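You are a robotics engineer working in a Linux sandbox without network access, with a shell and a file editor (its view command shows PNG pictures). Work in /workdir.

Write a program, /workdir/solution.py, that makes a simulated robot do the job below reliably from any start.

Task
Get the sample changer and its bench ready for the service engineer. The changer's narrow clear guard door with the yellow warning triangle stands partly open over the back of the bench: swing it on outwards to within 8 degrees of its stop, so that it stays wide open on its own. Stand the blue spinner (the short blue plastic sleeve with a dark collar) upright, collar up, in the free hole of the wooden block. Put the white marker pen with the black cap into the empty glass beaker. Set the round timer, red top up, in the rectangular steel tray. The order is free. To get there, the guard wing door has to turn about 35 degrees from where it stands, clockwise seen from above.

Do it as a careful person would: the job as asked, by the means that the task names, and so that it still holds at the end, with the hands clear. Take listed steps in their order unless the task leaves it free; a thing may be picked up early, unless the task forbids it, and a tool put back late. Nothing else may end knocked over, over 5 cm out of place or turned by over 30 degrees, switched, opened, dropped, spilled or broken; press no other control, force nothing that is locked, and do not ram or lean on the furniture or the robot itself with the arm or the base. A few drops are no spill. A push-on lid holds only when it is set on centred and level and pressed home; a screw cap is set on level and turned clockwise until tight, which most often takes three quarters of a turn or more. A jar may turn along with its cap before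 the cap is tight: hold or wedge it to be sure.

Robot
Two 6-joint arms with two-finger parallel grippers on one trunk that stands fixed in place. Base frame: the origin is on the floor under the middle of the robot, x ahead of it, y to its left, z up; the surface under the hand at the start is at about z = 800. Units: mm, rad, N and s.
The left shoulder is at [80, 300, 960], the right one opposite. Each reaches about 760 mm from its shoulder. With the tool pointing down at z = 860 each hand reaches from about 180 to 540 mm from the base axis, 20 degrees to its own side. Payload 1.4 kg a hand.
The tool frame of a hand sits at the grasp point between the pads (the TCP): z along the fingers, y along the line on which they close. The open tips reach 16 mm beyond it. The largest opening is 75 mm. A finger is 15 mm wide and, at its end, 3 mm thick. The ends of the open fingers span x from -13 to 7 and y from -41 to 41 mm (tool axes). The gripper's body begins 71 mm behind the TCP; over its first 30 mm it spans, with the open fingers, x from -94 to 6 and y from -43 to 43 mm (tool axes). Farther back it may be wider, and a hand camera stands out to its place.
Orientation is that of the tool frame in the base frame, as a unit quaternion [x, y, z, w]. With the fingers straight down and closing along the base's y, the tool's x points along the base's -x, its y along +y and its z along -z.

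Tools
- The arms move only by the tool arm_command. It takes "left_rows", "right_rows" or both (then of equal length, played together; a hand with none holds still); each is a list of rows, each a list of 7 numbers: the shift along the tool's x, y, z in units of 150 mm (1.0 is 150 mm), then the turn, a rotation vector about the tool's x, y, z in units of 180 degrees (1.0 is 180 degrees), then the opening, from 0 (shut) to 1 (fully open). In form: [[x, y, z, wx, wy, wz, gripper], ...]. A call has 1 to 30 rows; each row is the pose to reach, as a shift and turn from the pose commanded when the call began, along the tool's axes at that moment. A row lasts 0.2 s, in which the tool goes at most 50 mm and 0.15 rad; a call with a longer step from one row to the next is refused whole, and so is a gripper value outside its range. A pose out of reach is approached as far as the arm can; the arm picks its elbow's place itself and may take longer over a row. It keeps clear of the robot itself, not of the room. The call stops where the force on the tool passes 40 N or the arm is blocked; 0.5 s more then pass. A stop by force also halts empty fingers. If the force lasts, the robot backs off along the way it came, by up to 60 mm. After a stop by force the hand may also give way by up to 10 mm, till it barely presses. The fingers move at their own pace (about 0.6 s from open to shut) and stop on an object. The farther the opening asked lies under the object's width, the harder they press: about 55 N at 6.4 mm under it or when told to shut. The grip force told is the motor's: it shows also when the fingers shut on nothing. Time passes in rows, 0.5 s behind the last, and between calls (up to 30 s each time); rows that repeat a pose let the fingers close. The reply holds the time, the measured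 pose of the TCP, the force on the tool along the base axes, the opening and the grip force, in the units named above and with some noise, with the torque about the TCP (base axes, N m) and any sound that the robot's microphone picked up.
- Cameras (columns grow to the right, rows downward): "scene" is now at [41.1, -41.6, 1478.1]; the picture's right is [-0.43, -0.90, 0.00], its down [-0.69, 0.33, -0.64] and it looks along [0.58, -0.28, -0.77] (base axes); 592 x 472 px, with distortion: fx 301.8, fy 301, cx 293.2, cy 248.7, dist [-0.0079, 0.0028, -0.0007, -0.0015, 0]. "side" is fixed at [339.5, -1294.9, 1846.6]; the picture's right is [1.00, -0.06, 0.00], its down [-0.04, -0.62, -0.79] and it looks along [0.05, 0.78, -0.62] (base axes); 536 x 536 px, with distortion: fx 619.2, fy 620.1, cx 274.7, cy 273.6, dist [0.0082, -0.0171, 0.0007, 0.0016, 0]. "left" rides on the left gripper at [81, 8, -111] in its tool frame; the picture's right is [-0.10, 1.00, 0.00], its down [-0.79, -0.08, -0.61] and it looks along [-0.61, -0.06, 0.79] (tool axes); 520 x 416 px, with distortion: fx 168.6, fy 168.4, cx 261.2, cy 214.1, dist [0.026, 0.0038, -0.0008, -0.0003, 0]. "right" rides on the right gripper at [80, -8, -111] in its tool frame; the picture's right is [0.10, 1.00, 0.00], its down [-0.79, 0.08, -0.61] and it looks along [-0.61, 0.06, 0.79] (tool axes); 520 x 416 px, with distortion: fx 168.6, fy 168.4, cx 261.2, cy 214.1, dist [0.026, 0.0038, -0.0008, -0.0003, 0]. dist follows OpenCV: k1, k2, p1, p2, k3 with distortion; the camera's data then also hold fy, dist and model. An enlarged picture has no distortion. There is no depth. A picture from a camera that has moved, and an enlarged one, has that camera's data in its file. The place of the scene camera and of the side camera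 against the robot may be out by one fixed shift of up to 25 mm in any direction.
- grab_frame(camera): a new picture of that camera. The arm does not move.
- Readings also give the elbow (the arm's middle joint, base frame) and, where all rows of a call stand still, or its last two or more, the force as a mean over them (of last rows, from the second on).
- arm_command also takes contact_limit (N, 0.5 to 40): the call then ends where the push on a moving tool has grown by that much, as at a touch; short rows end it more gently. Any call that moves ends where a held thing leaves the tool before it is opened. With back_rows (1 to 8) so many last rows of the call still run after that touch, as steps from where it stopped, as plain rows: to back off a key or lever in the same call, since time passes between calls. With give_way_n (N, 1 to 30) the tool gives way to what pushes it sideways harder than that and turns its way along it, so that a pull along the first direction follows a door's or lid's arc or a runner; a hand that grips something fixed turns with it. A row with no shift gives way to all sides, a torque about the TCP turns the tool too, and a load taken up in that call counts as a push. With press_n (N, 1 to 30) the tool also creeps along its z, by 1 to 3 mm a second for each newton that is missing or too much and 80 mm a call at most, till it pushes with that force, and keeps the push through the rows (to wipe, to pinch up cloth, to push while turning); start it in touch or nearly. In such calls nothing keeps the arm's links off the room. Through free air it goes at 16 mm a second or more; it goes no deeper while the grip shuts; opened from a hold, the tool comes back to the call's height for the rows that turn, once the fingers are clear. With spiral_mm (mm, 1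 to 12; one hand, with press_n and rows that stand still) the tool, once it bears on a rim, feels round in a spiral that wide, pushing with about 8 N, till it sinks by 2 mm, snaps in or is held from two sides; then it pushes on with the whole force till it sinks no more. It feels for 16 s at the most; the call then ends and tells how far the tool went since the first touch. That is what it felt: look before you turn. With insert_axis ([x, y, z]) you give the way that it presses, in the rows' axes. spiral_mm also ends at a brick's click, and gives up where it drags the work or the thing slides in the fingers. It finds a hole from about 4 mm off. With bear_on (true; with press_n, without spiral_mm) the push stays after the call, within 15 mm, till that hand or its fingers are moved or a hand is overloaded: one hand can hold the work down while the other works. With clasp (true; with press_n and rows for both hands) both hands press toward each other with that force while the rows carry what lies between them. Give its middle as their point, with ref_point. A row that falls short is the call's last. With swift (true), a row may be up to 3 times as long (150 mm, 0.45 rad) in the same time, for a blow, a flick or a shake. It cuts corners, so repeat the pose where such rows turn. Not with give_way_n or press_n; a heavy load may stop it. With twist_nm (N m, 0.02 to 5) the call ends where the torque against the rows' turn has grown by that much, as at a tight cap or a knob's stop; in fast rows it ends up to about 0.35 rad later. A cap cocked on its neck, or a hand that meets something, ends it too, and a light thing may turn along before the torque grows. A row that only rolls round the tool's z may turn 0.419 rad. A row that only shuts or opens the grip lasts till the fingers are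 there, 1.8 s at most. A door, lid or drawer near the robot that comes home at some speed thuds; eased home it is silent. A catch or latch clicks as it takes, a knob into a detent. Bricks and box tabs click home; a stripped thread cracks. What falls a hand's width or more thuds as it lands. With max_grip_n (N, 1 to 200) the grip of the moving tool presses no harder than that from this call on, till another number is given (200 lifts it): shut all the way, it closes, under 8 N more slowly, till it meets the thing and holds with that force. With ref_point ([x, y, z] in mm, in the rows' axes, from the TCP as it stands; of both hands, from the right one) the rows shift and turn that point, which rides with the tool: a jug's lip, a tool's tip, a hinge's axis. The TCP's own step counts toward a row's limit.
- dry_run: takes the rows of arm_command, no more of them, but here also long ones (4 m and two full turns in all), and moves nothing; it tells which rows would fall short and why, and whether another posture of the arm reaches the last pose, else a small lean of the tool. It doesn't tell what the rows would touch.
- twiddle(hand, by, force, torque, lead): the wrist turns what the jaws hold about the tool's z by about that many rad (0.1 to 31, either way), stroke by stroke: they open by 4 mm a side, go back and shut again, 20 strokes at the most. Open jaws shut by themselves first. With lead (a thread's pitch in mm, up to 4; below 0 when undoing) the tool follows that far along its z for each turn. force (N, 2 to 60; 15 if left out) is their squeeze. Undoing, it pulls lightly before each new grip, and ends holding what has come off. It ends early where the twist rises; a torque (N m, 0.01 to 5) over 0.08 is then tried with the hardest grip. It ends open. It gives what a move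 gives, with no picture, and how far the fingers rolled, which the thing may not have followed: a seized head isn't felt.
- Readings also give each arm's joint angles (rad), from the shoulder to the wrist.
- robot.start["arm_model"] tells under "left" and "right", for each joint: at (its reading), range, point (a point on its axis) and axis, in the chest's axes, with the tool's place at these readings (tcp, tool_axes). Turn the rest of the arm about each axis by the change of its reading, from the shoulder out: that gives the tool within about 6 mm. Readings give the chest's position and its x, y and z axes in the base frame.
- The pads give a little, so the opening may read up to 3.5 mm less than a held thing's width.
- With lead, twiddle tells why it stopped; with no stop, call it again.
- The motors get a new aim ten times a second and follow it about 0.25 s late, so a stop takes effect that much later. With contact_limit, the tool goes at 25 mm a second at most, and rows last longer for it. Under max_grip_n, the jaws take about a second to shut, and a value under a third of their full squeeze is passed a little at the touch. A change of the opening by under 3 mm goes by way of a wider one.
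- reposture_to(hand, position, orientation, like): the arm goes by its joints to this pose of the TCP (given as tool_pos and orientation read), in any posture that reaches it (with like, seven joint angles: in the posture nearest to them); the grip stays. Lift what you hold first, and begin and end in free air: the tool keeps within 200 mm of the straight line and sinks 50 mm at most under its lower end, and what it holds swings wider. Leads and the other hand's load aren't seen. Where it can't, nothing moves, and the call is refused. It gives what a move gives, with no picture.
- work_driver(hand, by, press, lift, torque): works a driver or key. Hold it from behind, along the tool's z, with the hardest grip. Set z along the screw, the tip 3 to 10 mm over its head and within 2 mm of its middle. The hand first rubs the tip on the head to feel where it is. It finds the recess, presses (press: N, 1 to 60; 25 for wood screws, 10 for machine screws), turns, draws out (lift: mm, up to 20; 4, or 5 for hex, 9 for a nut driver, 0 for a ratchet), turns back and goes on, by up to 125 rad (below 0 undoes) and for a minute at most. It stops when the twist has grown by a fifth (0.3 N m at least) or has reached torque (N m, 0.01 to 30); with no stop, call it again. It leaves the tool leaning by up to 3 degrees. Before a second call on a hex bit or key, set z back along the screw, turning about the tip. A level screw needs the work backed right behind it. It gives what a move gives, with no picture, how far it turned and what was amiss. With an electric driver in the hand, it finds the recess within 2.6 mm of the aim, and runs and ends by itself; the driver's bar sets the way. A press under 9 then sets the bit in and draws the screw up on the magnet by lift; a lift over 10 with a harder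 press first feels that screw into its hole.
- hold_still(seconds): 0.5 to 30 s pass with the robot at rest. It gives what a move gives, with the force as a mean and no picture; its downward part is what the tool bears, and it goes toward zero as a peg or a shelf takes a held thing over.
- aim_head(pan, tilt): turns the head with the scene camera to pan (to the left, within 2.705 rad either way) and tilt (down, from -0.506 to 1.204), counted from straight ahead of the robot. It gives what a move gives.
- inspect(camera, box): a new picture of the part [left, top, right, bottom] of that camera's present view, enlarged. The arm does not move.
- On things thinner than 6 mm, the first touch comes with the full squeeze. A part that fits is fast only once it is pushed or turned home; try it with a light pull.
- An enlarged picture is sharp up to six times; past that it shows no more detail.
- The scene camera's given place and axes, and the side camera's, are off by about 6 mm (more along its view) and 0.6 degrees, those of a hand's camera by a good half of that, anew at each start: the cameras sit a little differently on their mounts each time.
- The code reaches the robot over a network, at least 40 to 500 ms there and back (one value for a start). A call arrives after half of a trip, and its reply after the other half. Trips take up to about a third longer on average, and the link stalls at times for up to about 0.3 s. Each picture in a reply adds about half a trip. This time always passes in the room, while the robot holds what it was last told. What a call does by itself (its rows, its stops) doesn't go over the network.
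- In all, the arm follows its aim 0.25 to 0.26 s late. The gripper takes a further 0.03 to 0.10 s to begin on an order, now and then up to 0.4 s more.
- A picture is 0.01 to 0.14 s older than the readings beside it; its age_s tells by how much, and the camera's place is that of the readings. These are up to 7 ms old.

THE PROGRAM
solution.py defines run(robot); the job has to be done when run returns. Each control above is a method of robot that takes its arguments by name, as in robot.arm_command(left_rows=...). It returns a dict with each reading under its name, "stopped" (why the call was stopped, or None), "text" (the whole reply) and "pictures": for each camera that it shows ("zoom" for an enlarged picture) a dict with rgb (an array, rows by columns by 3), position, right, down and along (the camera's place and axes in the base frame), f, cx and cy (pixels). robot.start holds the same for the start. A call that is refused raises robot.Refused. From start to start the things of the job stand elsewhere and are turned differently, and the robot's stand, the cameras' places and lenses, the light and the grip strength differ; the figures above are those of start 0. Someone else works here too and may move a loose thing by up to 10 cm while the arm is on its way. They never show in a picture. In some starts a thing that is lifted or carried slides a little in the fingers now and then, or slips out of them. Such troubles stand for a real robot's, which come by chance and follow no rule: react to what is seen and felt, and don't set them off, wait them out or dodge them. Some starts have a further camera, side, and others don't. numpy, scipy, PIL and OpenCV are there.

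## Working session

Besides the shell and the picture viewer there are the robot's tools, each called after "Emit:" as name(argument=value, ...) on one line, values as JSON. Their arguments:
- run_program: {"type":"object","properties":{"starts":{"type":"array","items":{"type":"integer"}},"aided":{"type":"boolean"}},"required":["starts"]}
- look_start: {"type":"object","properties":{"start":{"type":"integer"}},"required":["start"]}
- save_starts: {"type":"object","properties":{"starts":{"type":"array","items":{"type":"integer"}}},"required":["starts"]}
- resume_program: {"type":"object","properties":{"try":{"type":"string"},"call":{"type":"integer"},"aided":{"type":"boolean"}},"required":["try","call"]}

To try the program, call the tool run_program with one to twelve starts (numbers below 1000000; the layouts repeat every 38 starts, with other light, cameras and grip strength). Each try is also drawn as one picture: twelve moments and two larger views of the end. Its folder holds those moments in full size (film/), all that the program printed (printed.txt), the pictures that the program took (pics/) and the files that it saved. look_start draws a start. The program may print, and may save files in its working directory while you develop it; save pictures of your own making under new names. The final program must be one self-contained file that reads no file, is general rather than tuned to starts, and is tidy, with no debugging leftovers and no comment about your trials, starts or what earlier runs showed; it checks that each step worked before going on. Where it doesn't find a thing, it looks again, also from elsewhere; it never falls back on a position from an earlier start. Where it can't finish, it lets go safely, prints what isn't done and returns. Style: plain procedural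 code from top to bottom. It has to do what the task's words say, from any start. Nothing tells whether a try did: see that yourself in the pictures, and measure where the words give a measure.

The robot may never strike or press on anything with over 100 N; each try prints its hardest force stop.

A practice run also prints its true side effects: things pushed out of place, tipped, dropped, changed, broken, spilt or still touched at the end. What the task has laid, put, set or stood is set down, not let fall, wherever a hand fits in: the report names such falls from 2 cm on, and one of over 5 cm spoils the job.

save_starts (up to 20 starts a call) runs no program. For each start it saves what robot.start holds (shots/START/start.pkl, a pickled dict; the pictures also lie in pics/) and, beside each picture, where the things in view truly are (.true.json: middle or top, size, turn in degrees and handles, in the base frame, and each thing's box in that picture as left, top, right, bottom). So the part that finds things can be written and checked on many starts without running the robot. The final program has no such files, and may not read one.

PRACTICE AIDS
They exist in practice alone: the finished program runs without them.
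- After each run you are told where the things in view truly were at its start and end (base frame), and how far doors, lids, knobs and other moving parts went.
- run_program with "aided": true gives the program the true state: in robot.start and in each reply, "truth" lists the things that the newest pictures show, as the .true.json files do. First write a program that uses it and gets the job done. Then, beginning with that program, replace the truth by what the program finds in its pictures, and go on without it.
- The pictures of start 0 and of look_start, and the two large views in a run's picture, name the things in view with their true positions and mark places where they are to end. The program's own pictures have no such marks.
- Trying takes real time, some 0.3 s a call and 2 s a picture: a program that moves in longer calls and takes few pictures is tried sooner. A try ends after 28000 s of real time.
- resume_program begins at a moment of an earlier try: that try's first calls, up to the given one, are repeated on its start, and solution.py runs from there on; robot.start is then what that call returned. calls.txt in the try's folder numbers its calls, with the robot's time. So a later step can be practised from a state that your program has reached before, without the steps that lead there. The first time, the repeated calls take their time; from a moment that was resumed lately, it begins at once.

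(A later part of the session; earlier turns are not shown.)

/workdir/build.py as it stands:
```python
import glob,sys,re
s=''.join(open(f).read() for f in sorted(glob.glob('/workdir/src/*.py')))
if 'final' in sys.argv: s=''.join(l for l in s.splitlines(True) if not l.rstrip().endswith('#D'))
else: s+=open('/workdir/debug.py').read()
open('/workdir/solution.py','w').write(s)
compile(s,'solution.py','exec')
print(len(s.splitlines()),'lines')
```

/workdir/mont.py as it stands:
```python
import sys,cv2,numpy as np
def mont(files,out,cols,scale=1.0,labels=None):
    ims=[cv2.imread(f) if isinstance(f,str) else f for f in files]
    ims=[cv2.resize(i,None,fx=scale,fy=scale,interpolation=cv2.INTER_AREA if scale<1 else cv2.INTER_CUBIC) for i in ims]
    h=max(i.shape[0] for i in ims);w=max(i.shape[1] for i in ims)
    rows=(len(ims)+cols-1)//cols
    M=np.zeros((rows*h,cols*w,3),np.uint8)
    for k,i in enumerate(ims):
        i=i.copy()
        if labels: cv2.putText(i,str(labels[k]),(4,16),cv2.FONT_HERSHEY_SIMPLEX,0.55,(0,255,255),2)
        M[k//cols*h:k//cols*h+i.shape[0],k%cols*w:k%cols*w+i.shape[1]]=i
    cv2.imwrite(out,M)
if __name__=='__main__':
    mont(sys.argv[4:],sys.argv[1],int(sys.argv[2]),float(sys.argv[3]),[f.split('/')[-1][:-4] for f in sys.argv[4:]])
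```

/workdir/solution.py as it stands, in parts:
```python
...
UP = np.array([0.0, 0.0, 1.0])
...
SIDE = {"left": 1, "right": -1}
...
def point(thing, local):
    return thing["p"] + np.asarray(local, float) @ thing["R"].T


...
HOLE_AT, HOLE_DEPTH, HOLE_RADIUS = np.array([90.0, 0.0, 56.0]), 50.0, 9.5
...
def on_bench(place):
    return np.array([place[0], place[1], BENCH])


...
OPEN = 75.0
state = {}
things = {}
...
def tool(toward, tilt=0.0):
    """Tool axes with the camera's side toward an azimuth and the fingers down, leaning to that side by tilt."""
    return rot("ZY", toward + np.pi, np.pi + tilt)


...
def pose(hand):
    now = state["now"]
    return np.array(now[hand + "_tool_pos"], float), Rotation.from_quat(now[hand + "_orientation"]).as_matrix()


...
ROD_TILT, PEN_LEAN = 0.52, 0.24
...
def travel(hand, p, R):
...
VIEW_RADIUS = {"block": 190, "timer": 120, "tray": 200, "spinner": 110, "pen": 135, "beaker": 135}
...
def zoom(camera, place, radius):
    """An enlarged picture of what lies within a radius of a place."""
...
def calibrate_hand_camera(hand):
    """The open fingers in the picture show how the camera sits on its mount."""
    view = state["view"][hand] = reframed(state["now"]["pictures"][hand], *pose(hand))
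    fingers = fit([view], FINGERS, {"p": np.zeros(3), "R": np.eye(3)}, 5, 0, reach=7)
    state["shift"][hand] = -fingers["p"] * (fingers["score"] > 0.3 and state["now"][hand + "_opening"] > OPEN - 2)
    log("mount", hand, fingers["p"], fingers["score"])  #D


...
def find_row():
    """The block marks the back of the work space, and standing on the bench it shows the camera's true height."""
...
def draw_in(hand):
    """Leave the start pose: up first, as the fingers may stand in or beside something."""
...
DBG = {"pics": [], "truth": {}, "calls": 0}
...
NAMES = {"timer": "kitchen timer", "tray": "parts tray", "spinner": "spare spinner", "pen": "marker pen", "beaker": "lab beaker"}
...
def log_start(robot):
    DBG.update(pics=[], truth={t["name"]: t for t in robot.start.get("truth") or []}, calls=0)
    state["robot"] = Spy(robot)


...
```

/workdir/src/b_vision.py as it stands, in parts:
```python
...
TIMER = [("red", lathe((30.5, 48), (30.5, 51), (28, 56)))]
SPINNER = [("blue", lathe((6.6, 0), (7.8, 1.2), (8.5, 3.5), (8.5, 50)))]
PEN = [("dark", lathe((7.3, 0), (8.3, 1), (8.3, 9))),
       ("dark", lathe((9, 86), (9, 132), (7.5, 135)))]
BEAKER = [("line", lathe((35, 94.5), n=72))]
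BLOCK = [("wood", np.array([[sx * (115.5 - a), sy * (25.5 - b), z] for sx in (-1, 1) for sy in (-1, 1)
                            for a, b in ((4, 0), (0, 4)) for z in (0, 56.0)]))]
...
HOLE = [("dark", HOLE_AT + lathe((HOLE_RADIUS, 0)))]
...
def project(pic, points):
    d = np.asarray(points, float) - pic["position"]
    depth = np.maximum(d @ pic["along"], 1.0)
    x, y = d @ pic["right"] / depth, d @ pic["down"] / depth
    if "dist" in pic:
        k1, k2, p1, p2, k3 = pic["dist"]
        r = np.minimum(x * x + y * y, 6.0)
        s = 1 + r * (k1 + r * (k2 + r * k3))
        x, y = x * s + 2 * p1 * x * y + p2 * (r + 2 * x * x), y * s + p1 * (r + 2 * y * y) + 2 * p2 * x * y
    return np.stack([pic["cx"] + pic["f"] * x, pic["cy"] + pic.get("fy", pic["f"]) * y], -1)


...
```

```bash
cd /workdir; grep -v "joints allow" runs/009_start4/printed.txt | cut -c1-230 | sed -n 14,75p; grep -E "^(timer|spinner|pen):" runs/009_start4/printed.txt | cut -c1-150 | uniq -c
```

```text
[26 31] seen beaker {p [358.9 245.4 800. ] x [56.9 -7.   0. ] z [-0.  -0.  57.3] s 0.70} err [-1.1  5.4]
[26 31] plan timer (1.09 right 3.14 -0.30) None
    #27 mv r n4 to [  27.7 -556.2 1083.8] err [-0.1  0.   0. ] rot 0.0 F [ 0.2  0.7 -0.8] open 74.9  
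[27 33] way room 28 lift 0 0
    #29 mv r n25 to [ 451.1 -346.9 1003.5] err [-3.6 -3.9 -0. ] rot 0.4 F [ 1.8 -0.5  1.1] open 74.9  
    #30 mv r n15 to [372.6  36.6 912. ] err [ 0.4 -1.8  0.5] rot 0.3 F [-5.  -5.8 -2.1] open 74.9  
[31 43] far timer {p [369.7  36.  805.9] x [57.2  3.  -0.4] z [ 0.4  0.1 57.3] s 1.00} shift [-2.4 -0.5  0. ]
    #32 mv r n1 to [370.1  36.1 897.9] err [ 2.2  0.8 -1. ] rot 0.3 F [-1.2 -3.1 -0.4] open 74.9  
    #33 mv r n1 to [370.1  36.1 897.9] err [ 0.4 -0.1 -0.8] rot 0.3 F [1.4 2.4 1.1] open 74.9  
[34 46] near timer {p [368.9  36.9 807. ] x [57.1  4.2 -0.6] z [ 0.6  0.1 57.3] s 1.00} [-0.7  0.8  1.1]
    #35 mv r n1 to [369.5  36.9 891. ] err [0.1 0.6 1.5] rot 0.3 F [5.  4.6 2.2] open 74.9  
[36 47] near timer {p [369.   36.9 806.9] x [57.1  4.6 -0.6] z [ 0.6 -0.  57.3] s 1.00} [ 0.1 -0.  -0.1]
    #37 mv r n7 to [369.6  36.9 828.9] err [1.7 1.6 4.7] rot 0.8 F [2.4 4.1 1.8] open 74.9  
    #38 mv r n1 to [369.6  36.9 828.9] err [-0.7 -0.2 -1.9] rot 0.2 F [-2.5 -3.4 -0.1] open 74.9  
[38 51] grasp timer [368.9  36.7 827. ] truth (374.00 32.00 817.00)
    #39 mv r n4 to [368.9  36.7 827. ] err [ 0.8  0.5 -0.1] rot 0.2 F [-2.5 -4.4  0.7] open 60.9  
    #40 mv r n3 to [369.7  37.2 861.9] err [ -6.3  -7.1 -21.6] rot 3.1 F [ 0.4  0.2 -4.7] open 60.9  
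[41 54] glance tray None None
[41 54] placing 1.18 -15.00
[42 54] way room 28 lift 25 0
    #44 mv r n1 to [363.4  30.1 865.3] err [1.3 0.9 2.9] rot 0.6 F [ 2.9  3.3 -3.4] open 60.9  
    #45 mv r n11 to [ 346.9 -256.1  877.1] err [-0.6  4.6  2.4] rot 0.8 F [ 5.9  2.9 -1.6] open 60.9  
[47 60] glance tray [-14.   6.   0.] 0.46
[47 60] way room 28 lift 0 0
    #49 mv r n12 to [368.9  36.7 862. ] err [ 2.9 -2.6  3.3] rot 0.9 F [-4.8 -7.1 -2.5] open 60.9  
[54 64] seen tray {p [237.2 -14.2 800. ] x [-0.3 57.3  0. ] z [ 0.   0.  57.3] s 0.39} err [-114.8  242.8]
[54 64] placing 1.18 0.00
[55 64] way room 28 lift 0 25
    #57 mv r n6 to [236.9 -14.2 902.1] err [-1.2  1.4 -2.5] rot 0.9 F [ 3.5  5.  -0.2] open 60.9  
    #58 mv r n1 to [236.9 -14.2 877.1] err [0.7 1.8 5.4] rot 1.0 F [2.3 4.5 0.1] open 60.9  
[60 72] glance tray [-122.   -6.    0.] 0.33
[60 72] way room 28 lift 0 0
    #62 mv r n5 to [368.9  36.7 862. ] err [-0.2  0.3 -0.9] rot 0.7 F [-1.2 -0.4 -1.9] open 60.9  
[63 75] seen tray {p [119.2  81.8 800. ] x [-0.9 57.3  0. ] z [ 0.   0.  57.3] s 0.31} err [-232.8  338.8]
[63 75] placing 1.15 7.50
    dry: right hand would fall short: row 1 (row 1: the arm would meet the robot's body; short by 49.0 mm and 0.017 rad; another posture of the arm reaches the last pose)
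[64 75] placing 1.15 0.00
    dry: right hand would fall short: row 1 (row 1: the arm would meet the robot's body; short by 45.0 mm and 0.0 rad; another posture of the arm reaches the last pose)
[65 75] placing 1.14 15.00
    dry: right hand would fall short: row 1 (row 1: the arm would meet the robot's body; short by 52.0 mm and 0.07 rad; another posture of the arm reaches the last pose)
[66 75] placing 1.13 -7.50
    dry: right hand would fall short: row 1 (row 1: the arm would meet the robot's body; short by 49.0 mm and 0.017 rad; another posture of the arm reaches the last pose)
[67 75] placing 1.12 172.50
    dry: right hand would fall short: row 1 (row 1: the arm would meet the robot's body; short by 69.0 mm and 0.82 rad; another posture of the arm reaches the last pose)
[68 75] placing 1.10 -180.00
    dry: right hand would fall short: row 1 (row 1: joint 6 at its end (1 is at the shoulder); short by 172.0 mm and 2.112 rad; another posture of the arm reaches the last pose)
timer: there is no room at its place
[69 75] way room 28 lift 0 0
    #71 mv r n1 to [368.9  36.7 857. ] err [ 0.6 -0.6  2.6] rot 0.3 F [-2.  -3.2 -1.8] open 60.9  
    #72 mv r n2 to [368.9  36.7 843. ] err [-0.5 -0.9  0.2] rot 0.3 F [-4.1 -4.5 -0.9] open 60.9  
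    #73 mv r n1 to [368.4  35.8 813.2] err [ 1.3  0.9 13.6] rot 0.3 F [-1.8 -0.7  5.9] open 60.9 press 
    #74 mv r n4 to [369.7  36.7 826.8] err [1.8 2.6 0.1] rot 0.8 F [0.1 1.  2.6] open 74.9  
    #75 mv r n5 to [371.5  39.3 876.9] err [ -2.6  -3.4 -17.3] rot 1.8 F [ 0.4  0.2 -2. ] open 74.9  
[75 87] way room 27 lift 50 0
    #77 mv r n2 to [368.9  35.9 909.6] err [-0.4  1.   0.6] rot 0.0 F [ 0.3  1.4 -2.1] open 74.9  
    #78 mv r n25 to [ 297.6 -539.9 1048.6] err [ 0.4 -1.5 -1.3] rot 1.1 F [ 3.1 -1.8  1.7] open 74.9  
    #79 mv r n14 to [  26.6 -557.4 1084.1] err [-1.7 -4.  -1.2] rot 0.5 F [ 1.1 -3.1  4.3] open 74.9  
[80 98] seen tray {p [113.2 183.8 800. ] x [ 5.4 57.   0. ] z [ 0.   0.  57.3] s 0.34} err [-238.8  440.8]
[81 98] seen timer {p [368.6  36.7 800. ] x [57.3 -0.2  0. ] z [-0.  -0.  57.3] s 0.90} err [-3.4  3.7]
[81 98] plan timer (0.90 left 0.52 0.00) None
    #82 mv l n4 to [  30.6  559.7 1081.4] err [0. 0. 0.] rot 0.0 F [-0.5  1.3  0.5] open 74.9  
[82 101] way room 28 lift 0 25
      1 timer: there is no room at its place
      7 timer: no clear way
      8 spinner: no clear way
      1 pen: no clear way
      1 pen: it is not where it was seen
      1 pen: no clear way
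      2 pen: it is not where it was seen
      1 pen: no clear way
      2 pen: it is not where it was seen
```

```bash
cd /workdir; cat > lib.py <<'E'
import glob,pickle,time,json,sys,os
log=lambda *a:None
for f in sorted(glob.glob('/workdir/src/[a-e]_*.py')): exec(''.join(l for l in open(f) if not l.rstrip().endswith('#D')))
np.set_printoptions(precision=1,suppress=True,linewidth=200)
from mont import mont
def draw(pic,shape,t,im=None,col=(0,255,0)):
    if im is None: im=pic['rgb'][:,:,::-1].copy()
    if t:
        for n,P in shape:
            P=t['p']+P@t['R'].T;P=P[(P-pic['position'])@pic['along']>15]
            if len(P)>3: cv2.polylines(im,[cv2.convexHull((np.clip(project(pic,P),-3000,3000)*16).astype(np.int32))],True,col,1,cv2.LINE_AA,4)
    return im
TRAY=[('x',np.array([[a*100,b*65,25.] for a in(-1,1) for b in(-1,1)]))]
ALL=dict(timer=TIMER,spinner=SPINNER,pen=PEN,beaker=BEAKER,tray=TRAY,block=BLOCK+HOLE)
def rundir(n): return glob.glob('/workdir/runs/%03d_*'%n)[0]
def load(n):
    """pictures of a run by call number"""
    d=rundir(n);out={}
    for m in pickle.load(open(d+'/dbg.pkl','rb')):
        f=[x for x in glob.glob(d+'/pics/%03d_*.png'%m['call'])]
        if f: out[m['call']]=dict(m,file=f[0])
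    return out
def pic(m):
    p=json.load(open(m['file'].replace('.png','.json')))
    for k in('position','right','down','along','dist'):
        if k in p:p[k]=np.array(p[k],float)
    p['position']=p['position']+m['shift'];p['camera']=m['camera']
    p['rgb']=cv2.imread(m['file'])[:,:,::-1].copy();return p
E
ls runs/009_start4/pics | grep png | head -40 | tr '\n' ' '; grep -n "" runs/009_start4/calls.txt | sed -n 1,32p | tr '\n' ';'; grep "seen pen" runs/009_start4/printed.txt | head -3
```

```text
000_left.png 000_right.png 000_scene.png 000_side.png 012_scene.png 013_zoom.png 014_zoom.png 015_zoom.png 016_zoom.png 017_zoom.png 018_zoom.png 019_zoom.png 020_zoom.png 023_scene.png 024_zoom.png 025_zoom.png 026_zoom.png 027_zoom.png 029_scene.png 035_zoom.png 039_zoom.png 041_zoom.png 047_zoom.png 053_right.png 054_zoom.png 058_zoom.png 059_zoom.png 061_zoom.png 062_zoom.png 063_zoom.png 069_right.png 070_zoom.png 073_zoom.png 094_zoom.png 095_zoom.png 110_zoom.png 111_zoom.png 125_zoom.png 126_zoom.png 140_zoom.png 1:1 0.3 s dry_run;2:2 2.1 s arm_command;3:3 4.3 s arm_command;4:4 9.3 s arm_command;5:5 9.6 s dry_run;6:6 11.4 s arm_command;7:7 13.4 s arm_command;8:8 18.0 s arm_command;9:9 19.4 s aim_head;10:10 19.7 s grab_frame;11:11 20.2 s inspect;12:12 20.7 s inspect;13:13 21.2 s inspect;14:14 21.6 s inspect;15:15 22.2 s inspect;16:16 23.5 s inspect;17:17 24.3 s inspect;18:18 25.2 s inspect;19:19 26.9 s aim_head;20:20 27.2 s grab_frame;21:21 27.6 s inspect;22:22 28.1 s inspect;23:23 28.5 s inspect;24:24 29.2 s inspect;25:25 31.0 s aim_head;26:26 31.3 s grab_frame;27:27 33.1 s arm_command;28:28 33.5 s dry_run;29:29 39.5 s arm_command;30:30 43.3 s arm_command;31:31 43.6 s inspect;32:32 44.7 s arm_command;[26 31] seen pen {p [268.6 342.5 809. ] x [ -0.    0.  -57.3] z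 [ -0.  -57.3  -0. ] s 0.61} err [-1.4  5.5]
[314 237] seen pen {p [265.9 121.  809. ] x [ -0.    0.  -57.3] z [ 0.2 57.3  0. ] s 0.49} err [ -3.8 -82. ]
[336 263] seen pen {p [266.2 342.1 809. ] x [ -0.    0.  -57.3] z [ -0.  -57.3  -0. ] s 0.63} err [-3.8  5.1]
```

```bash
cd /workdir; python3 - <<'E'
s=open('lib.py').read()
s=s.replace('''    for m in pickle.load(open(d+'/dbg.pkl','rb')):
        f=[x for x in glob.glob(d+'/pics/%03d_*.png'%m['call'])]
        if f: out[m['call']]=dict(m,file=f[0])
''','''    F=sorted((f for f in glob.glob(d+'/pics/*.png') if '/000_' not in f),key=lambda f:int(os.path.basename(f).split('_')[0]))
    M=pickle.load(open(d+'/dbg.pkl','rb'))
    if len(F)!=len(M): print('count mismatch',len(F),len(M))
    for m,f in zip(M,F): out[m['call']]=dict(m,file=f)
''')
open('lib.py','w').write(s)
E
cat > show.py <<'E'
from lib import *
D=load(int(sys.argv[1]));K=[int(a) for a in sys.argv[4:]]
mont([D[k]['file'] for k in K],'v/m.png',int(sys.argv[2]),float(sys.argv[3]),K)
E
python3 show.py 9 3 0.85 10 12 13 16 18 31 36 46 47
```

```text
(no output)
```

View /workdir/v/m.png

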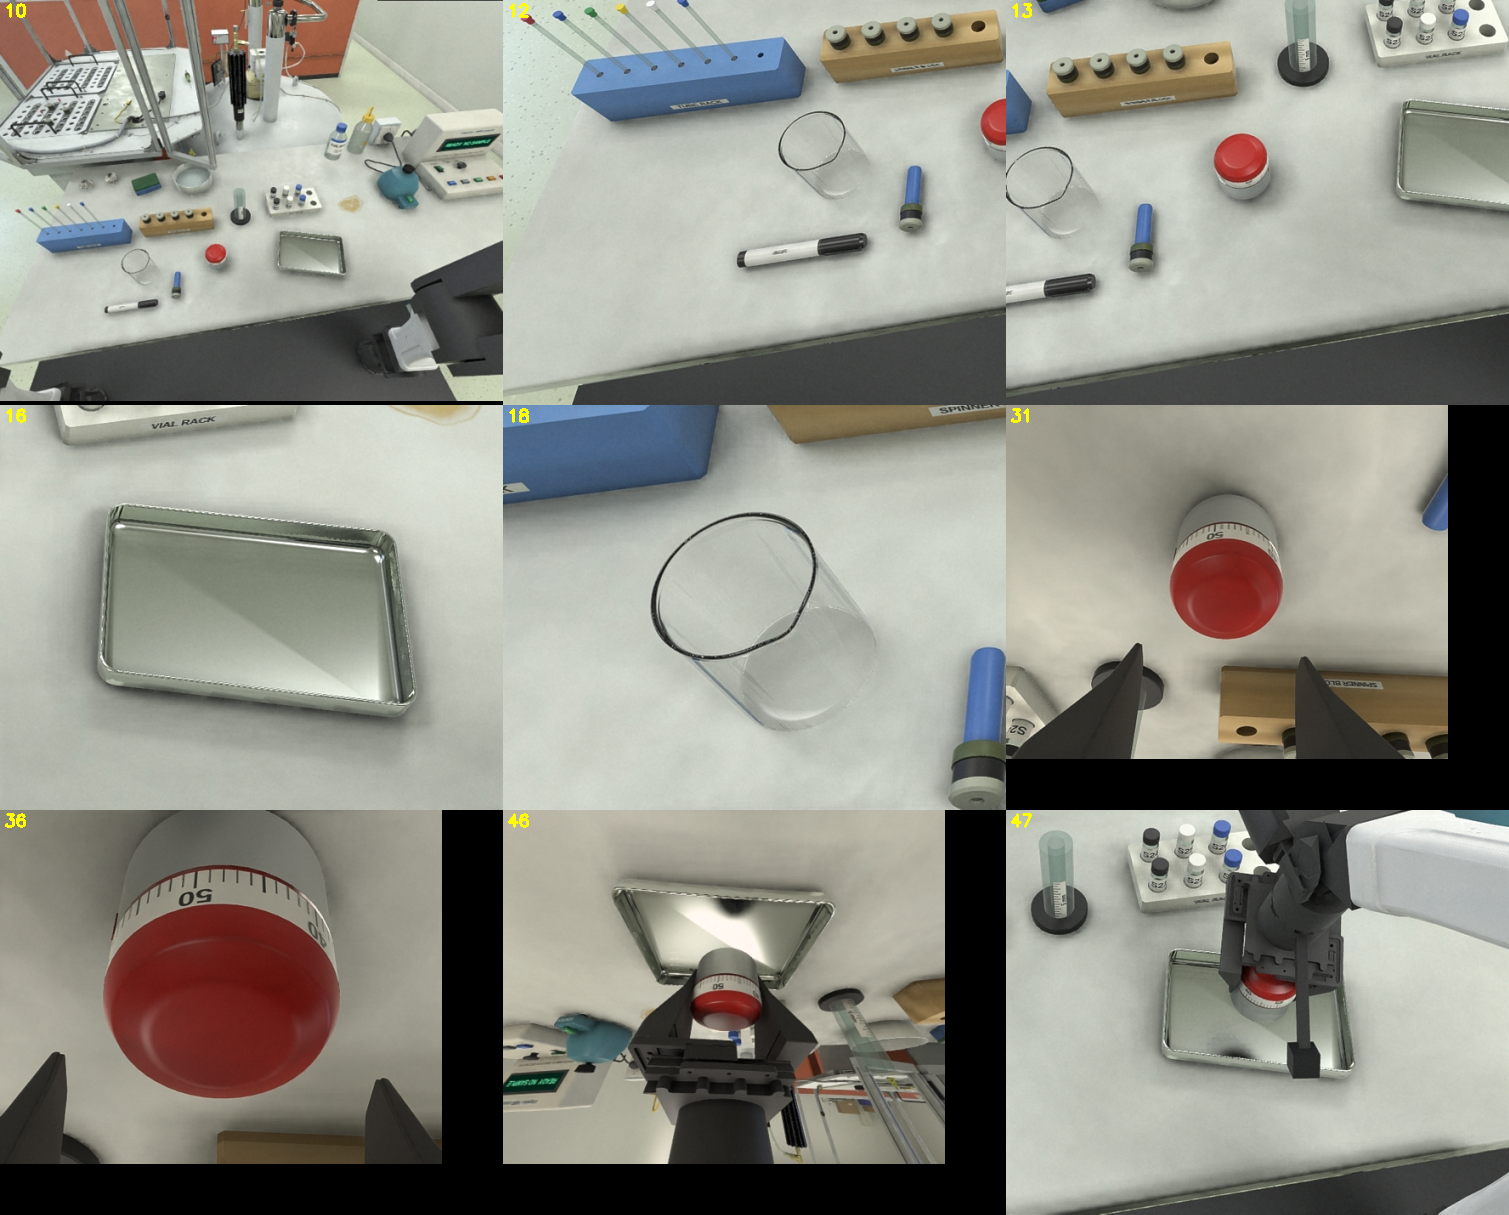

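```bash
cd /workdir; python3 build.py; cat >> solution.py <<'E'


def _run(robot):
    things.clear(); state.clear()
    state.update({"robot": robot, "now": robot.start, "grip": dict.fromkeys(SIDE, OPEN), "view": {}, "shift": {"scene": np.zeros(3)}, "cameras agree": False})
    log_start(robot)
    for hand in SIDE: calibrate_hand_camera(hand)
    for hand in SIDE: draw_in(hand)
    find_row()
    for y in (190, -130, -450): zoom("scene", on_bench(things["row"]["p"] + [-180, y, 0]), 300)
    tb = np.array(DBG["truth"]["free spinner block hole"]["top"]) + [0, 90, -6]
    for n in NAMES:
        zoom("scene", np.array(DBG["truth"][NAMES[n]]["centre"]) + things["row"]["p"] - tb + [0, 0, 20 * (n == "beaker")], VIEW_RADIUS[n])
    zoom("scene", things["row"]["p"] + [220, -50, 150], 280)
    h = "right"
    travel(h, point(things["block"], HOLE_AT) + 130 * UP, tool(np.radians(218), ROD_TILT - np.pi / 2))
    rng = np.random.default_rng(0); out = []
    steps = [[0, 0, -20], [0, 0, 3], [0, 0, 3], [0, 0, 3], [0, 0, 3], [0, 0, 3], [0, 0, 3], [0, 0, 3], [0, 0, -3], [0, 0, -3], [0, 0, -3], [0, 0, -3], [0, 0, -3], [0, 0, -3], [0, 0, -3]]
    steps += [[0, 1.5, 0]] * 5 + [[0, -1.5, 0]] * 5 + [[1.5, 0, 0]] * 5 + [[-1.5, 0, 0]] * 5 + list(rng.normal(0, 2.5, (15, 3)))
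    R0 = pose(h)[1]; out.append((np.zeros(3), *pose(h), state["now"][h + "_joint angles"], state["now"][h + "_ft_force"]))
    for d in steps:
        state["now"] = robot.arm_command(right_rows=[[*(R0.T @ d / 150), 0, 0, 0, 1]])
        out.append((np.array(d, float), *pose(h), state["now"][h + "_joint angles"], state["now"][h + "_ft_force"]))
    pickle.dump(out, open("arm.pkl", "wb"))
E
```

```text
1293 lines
```

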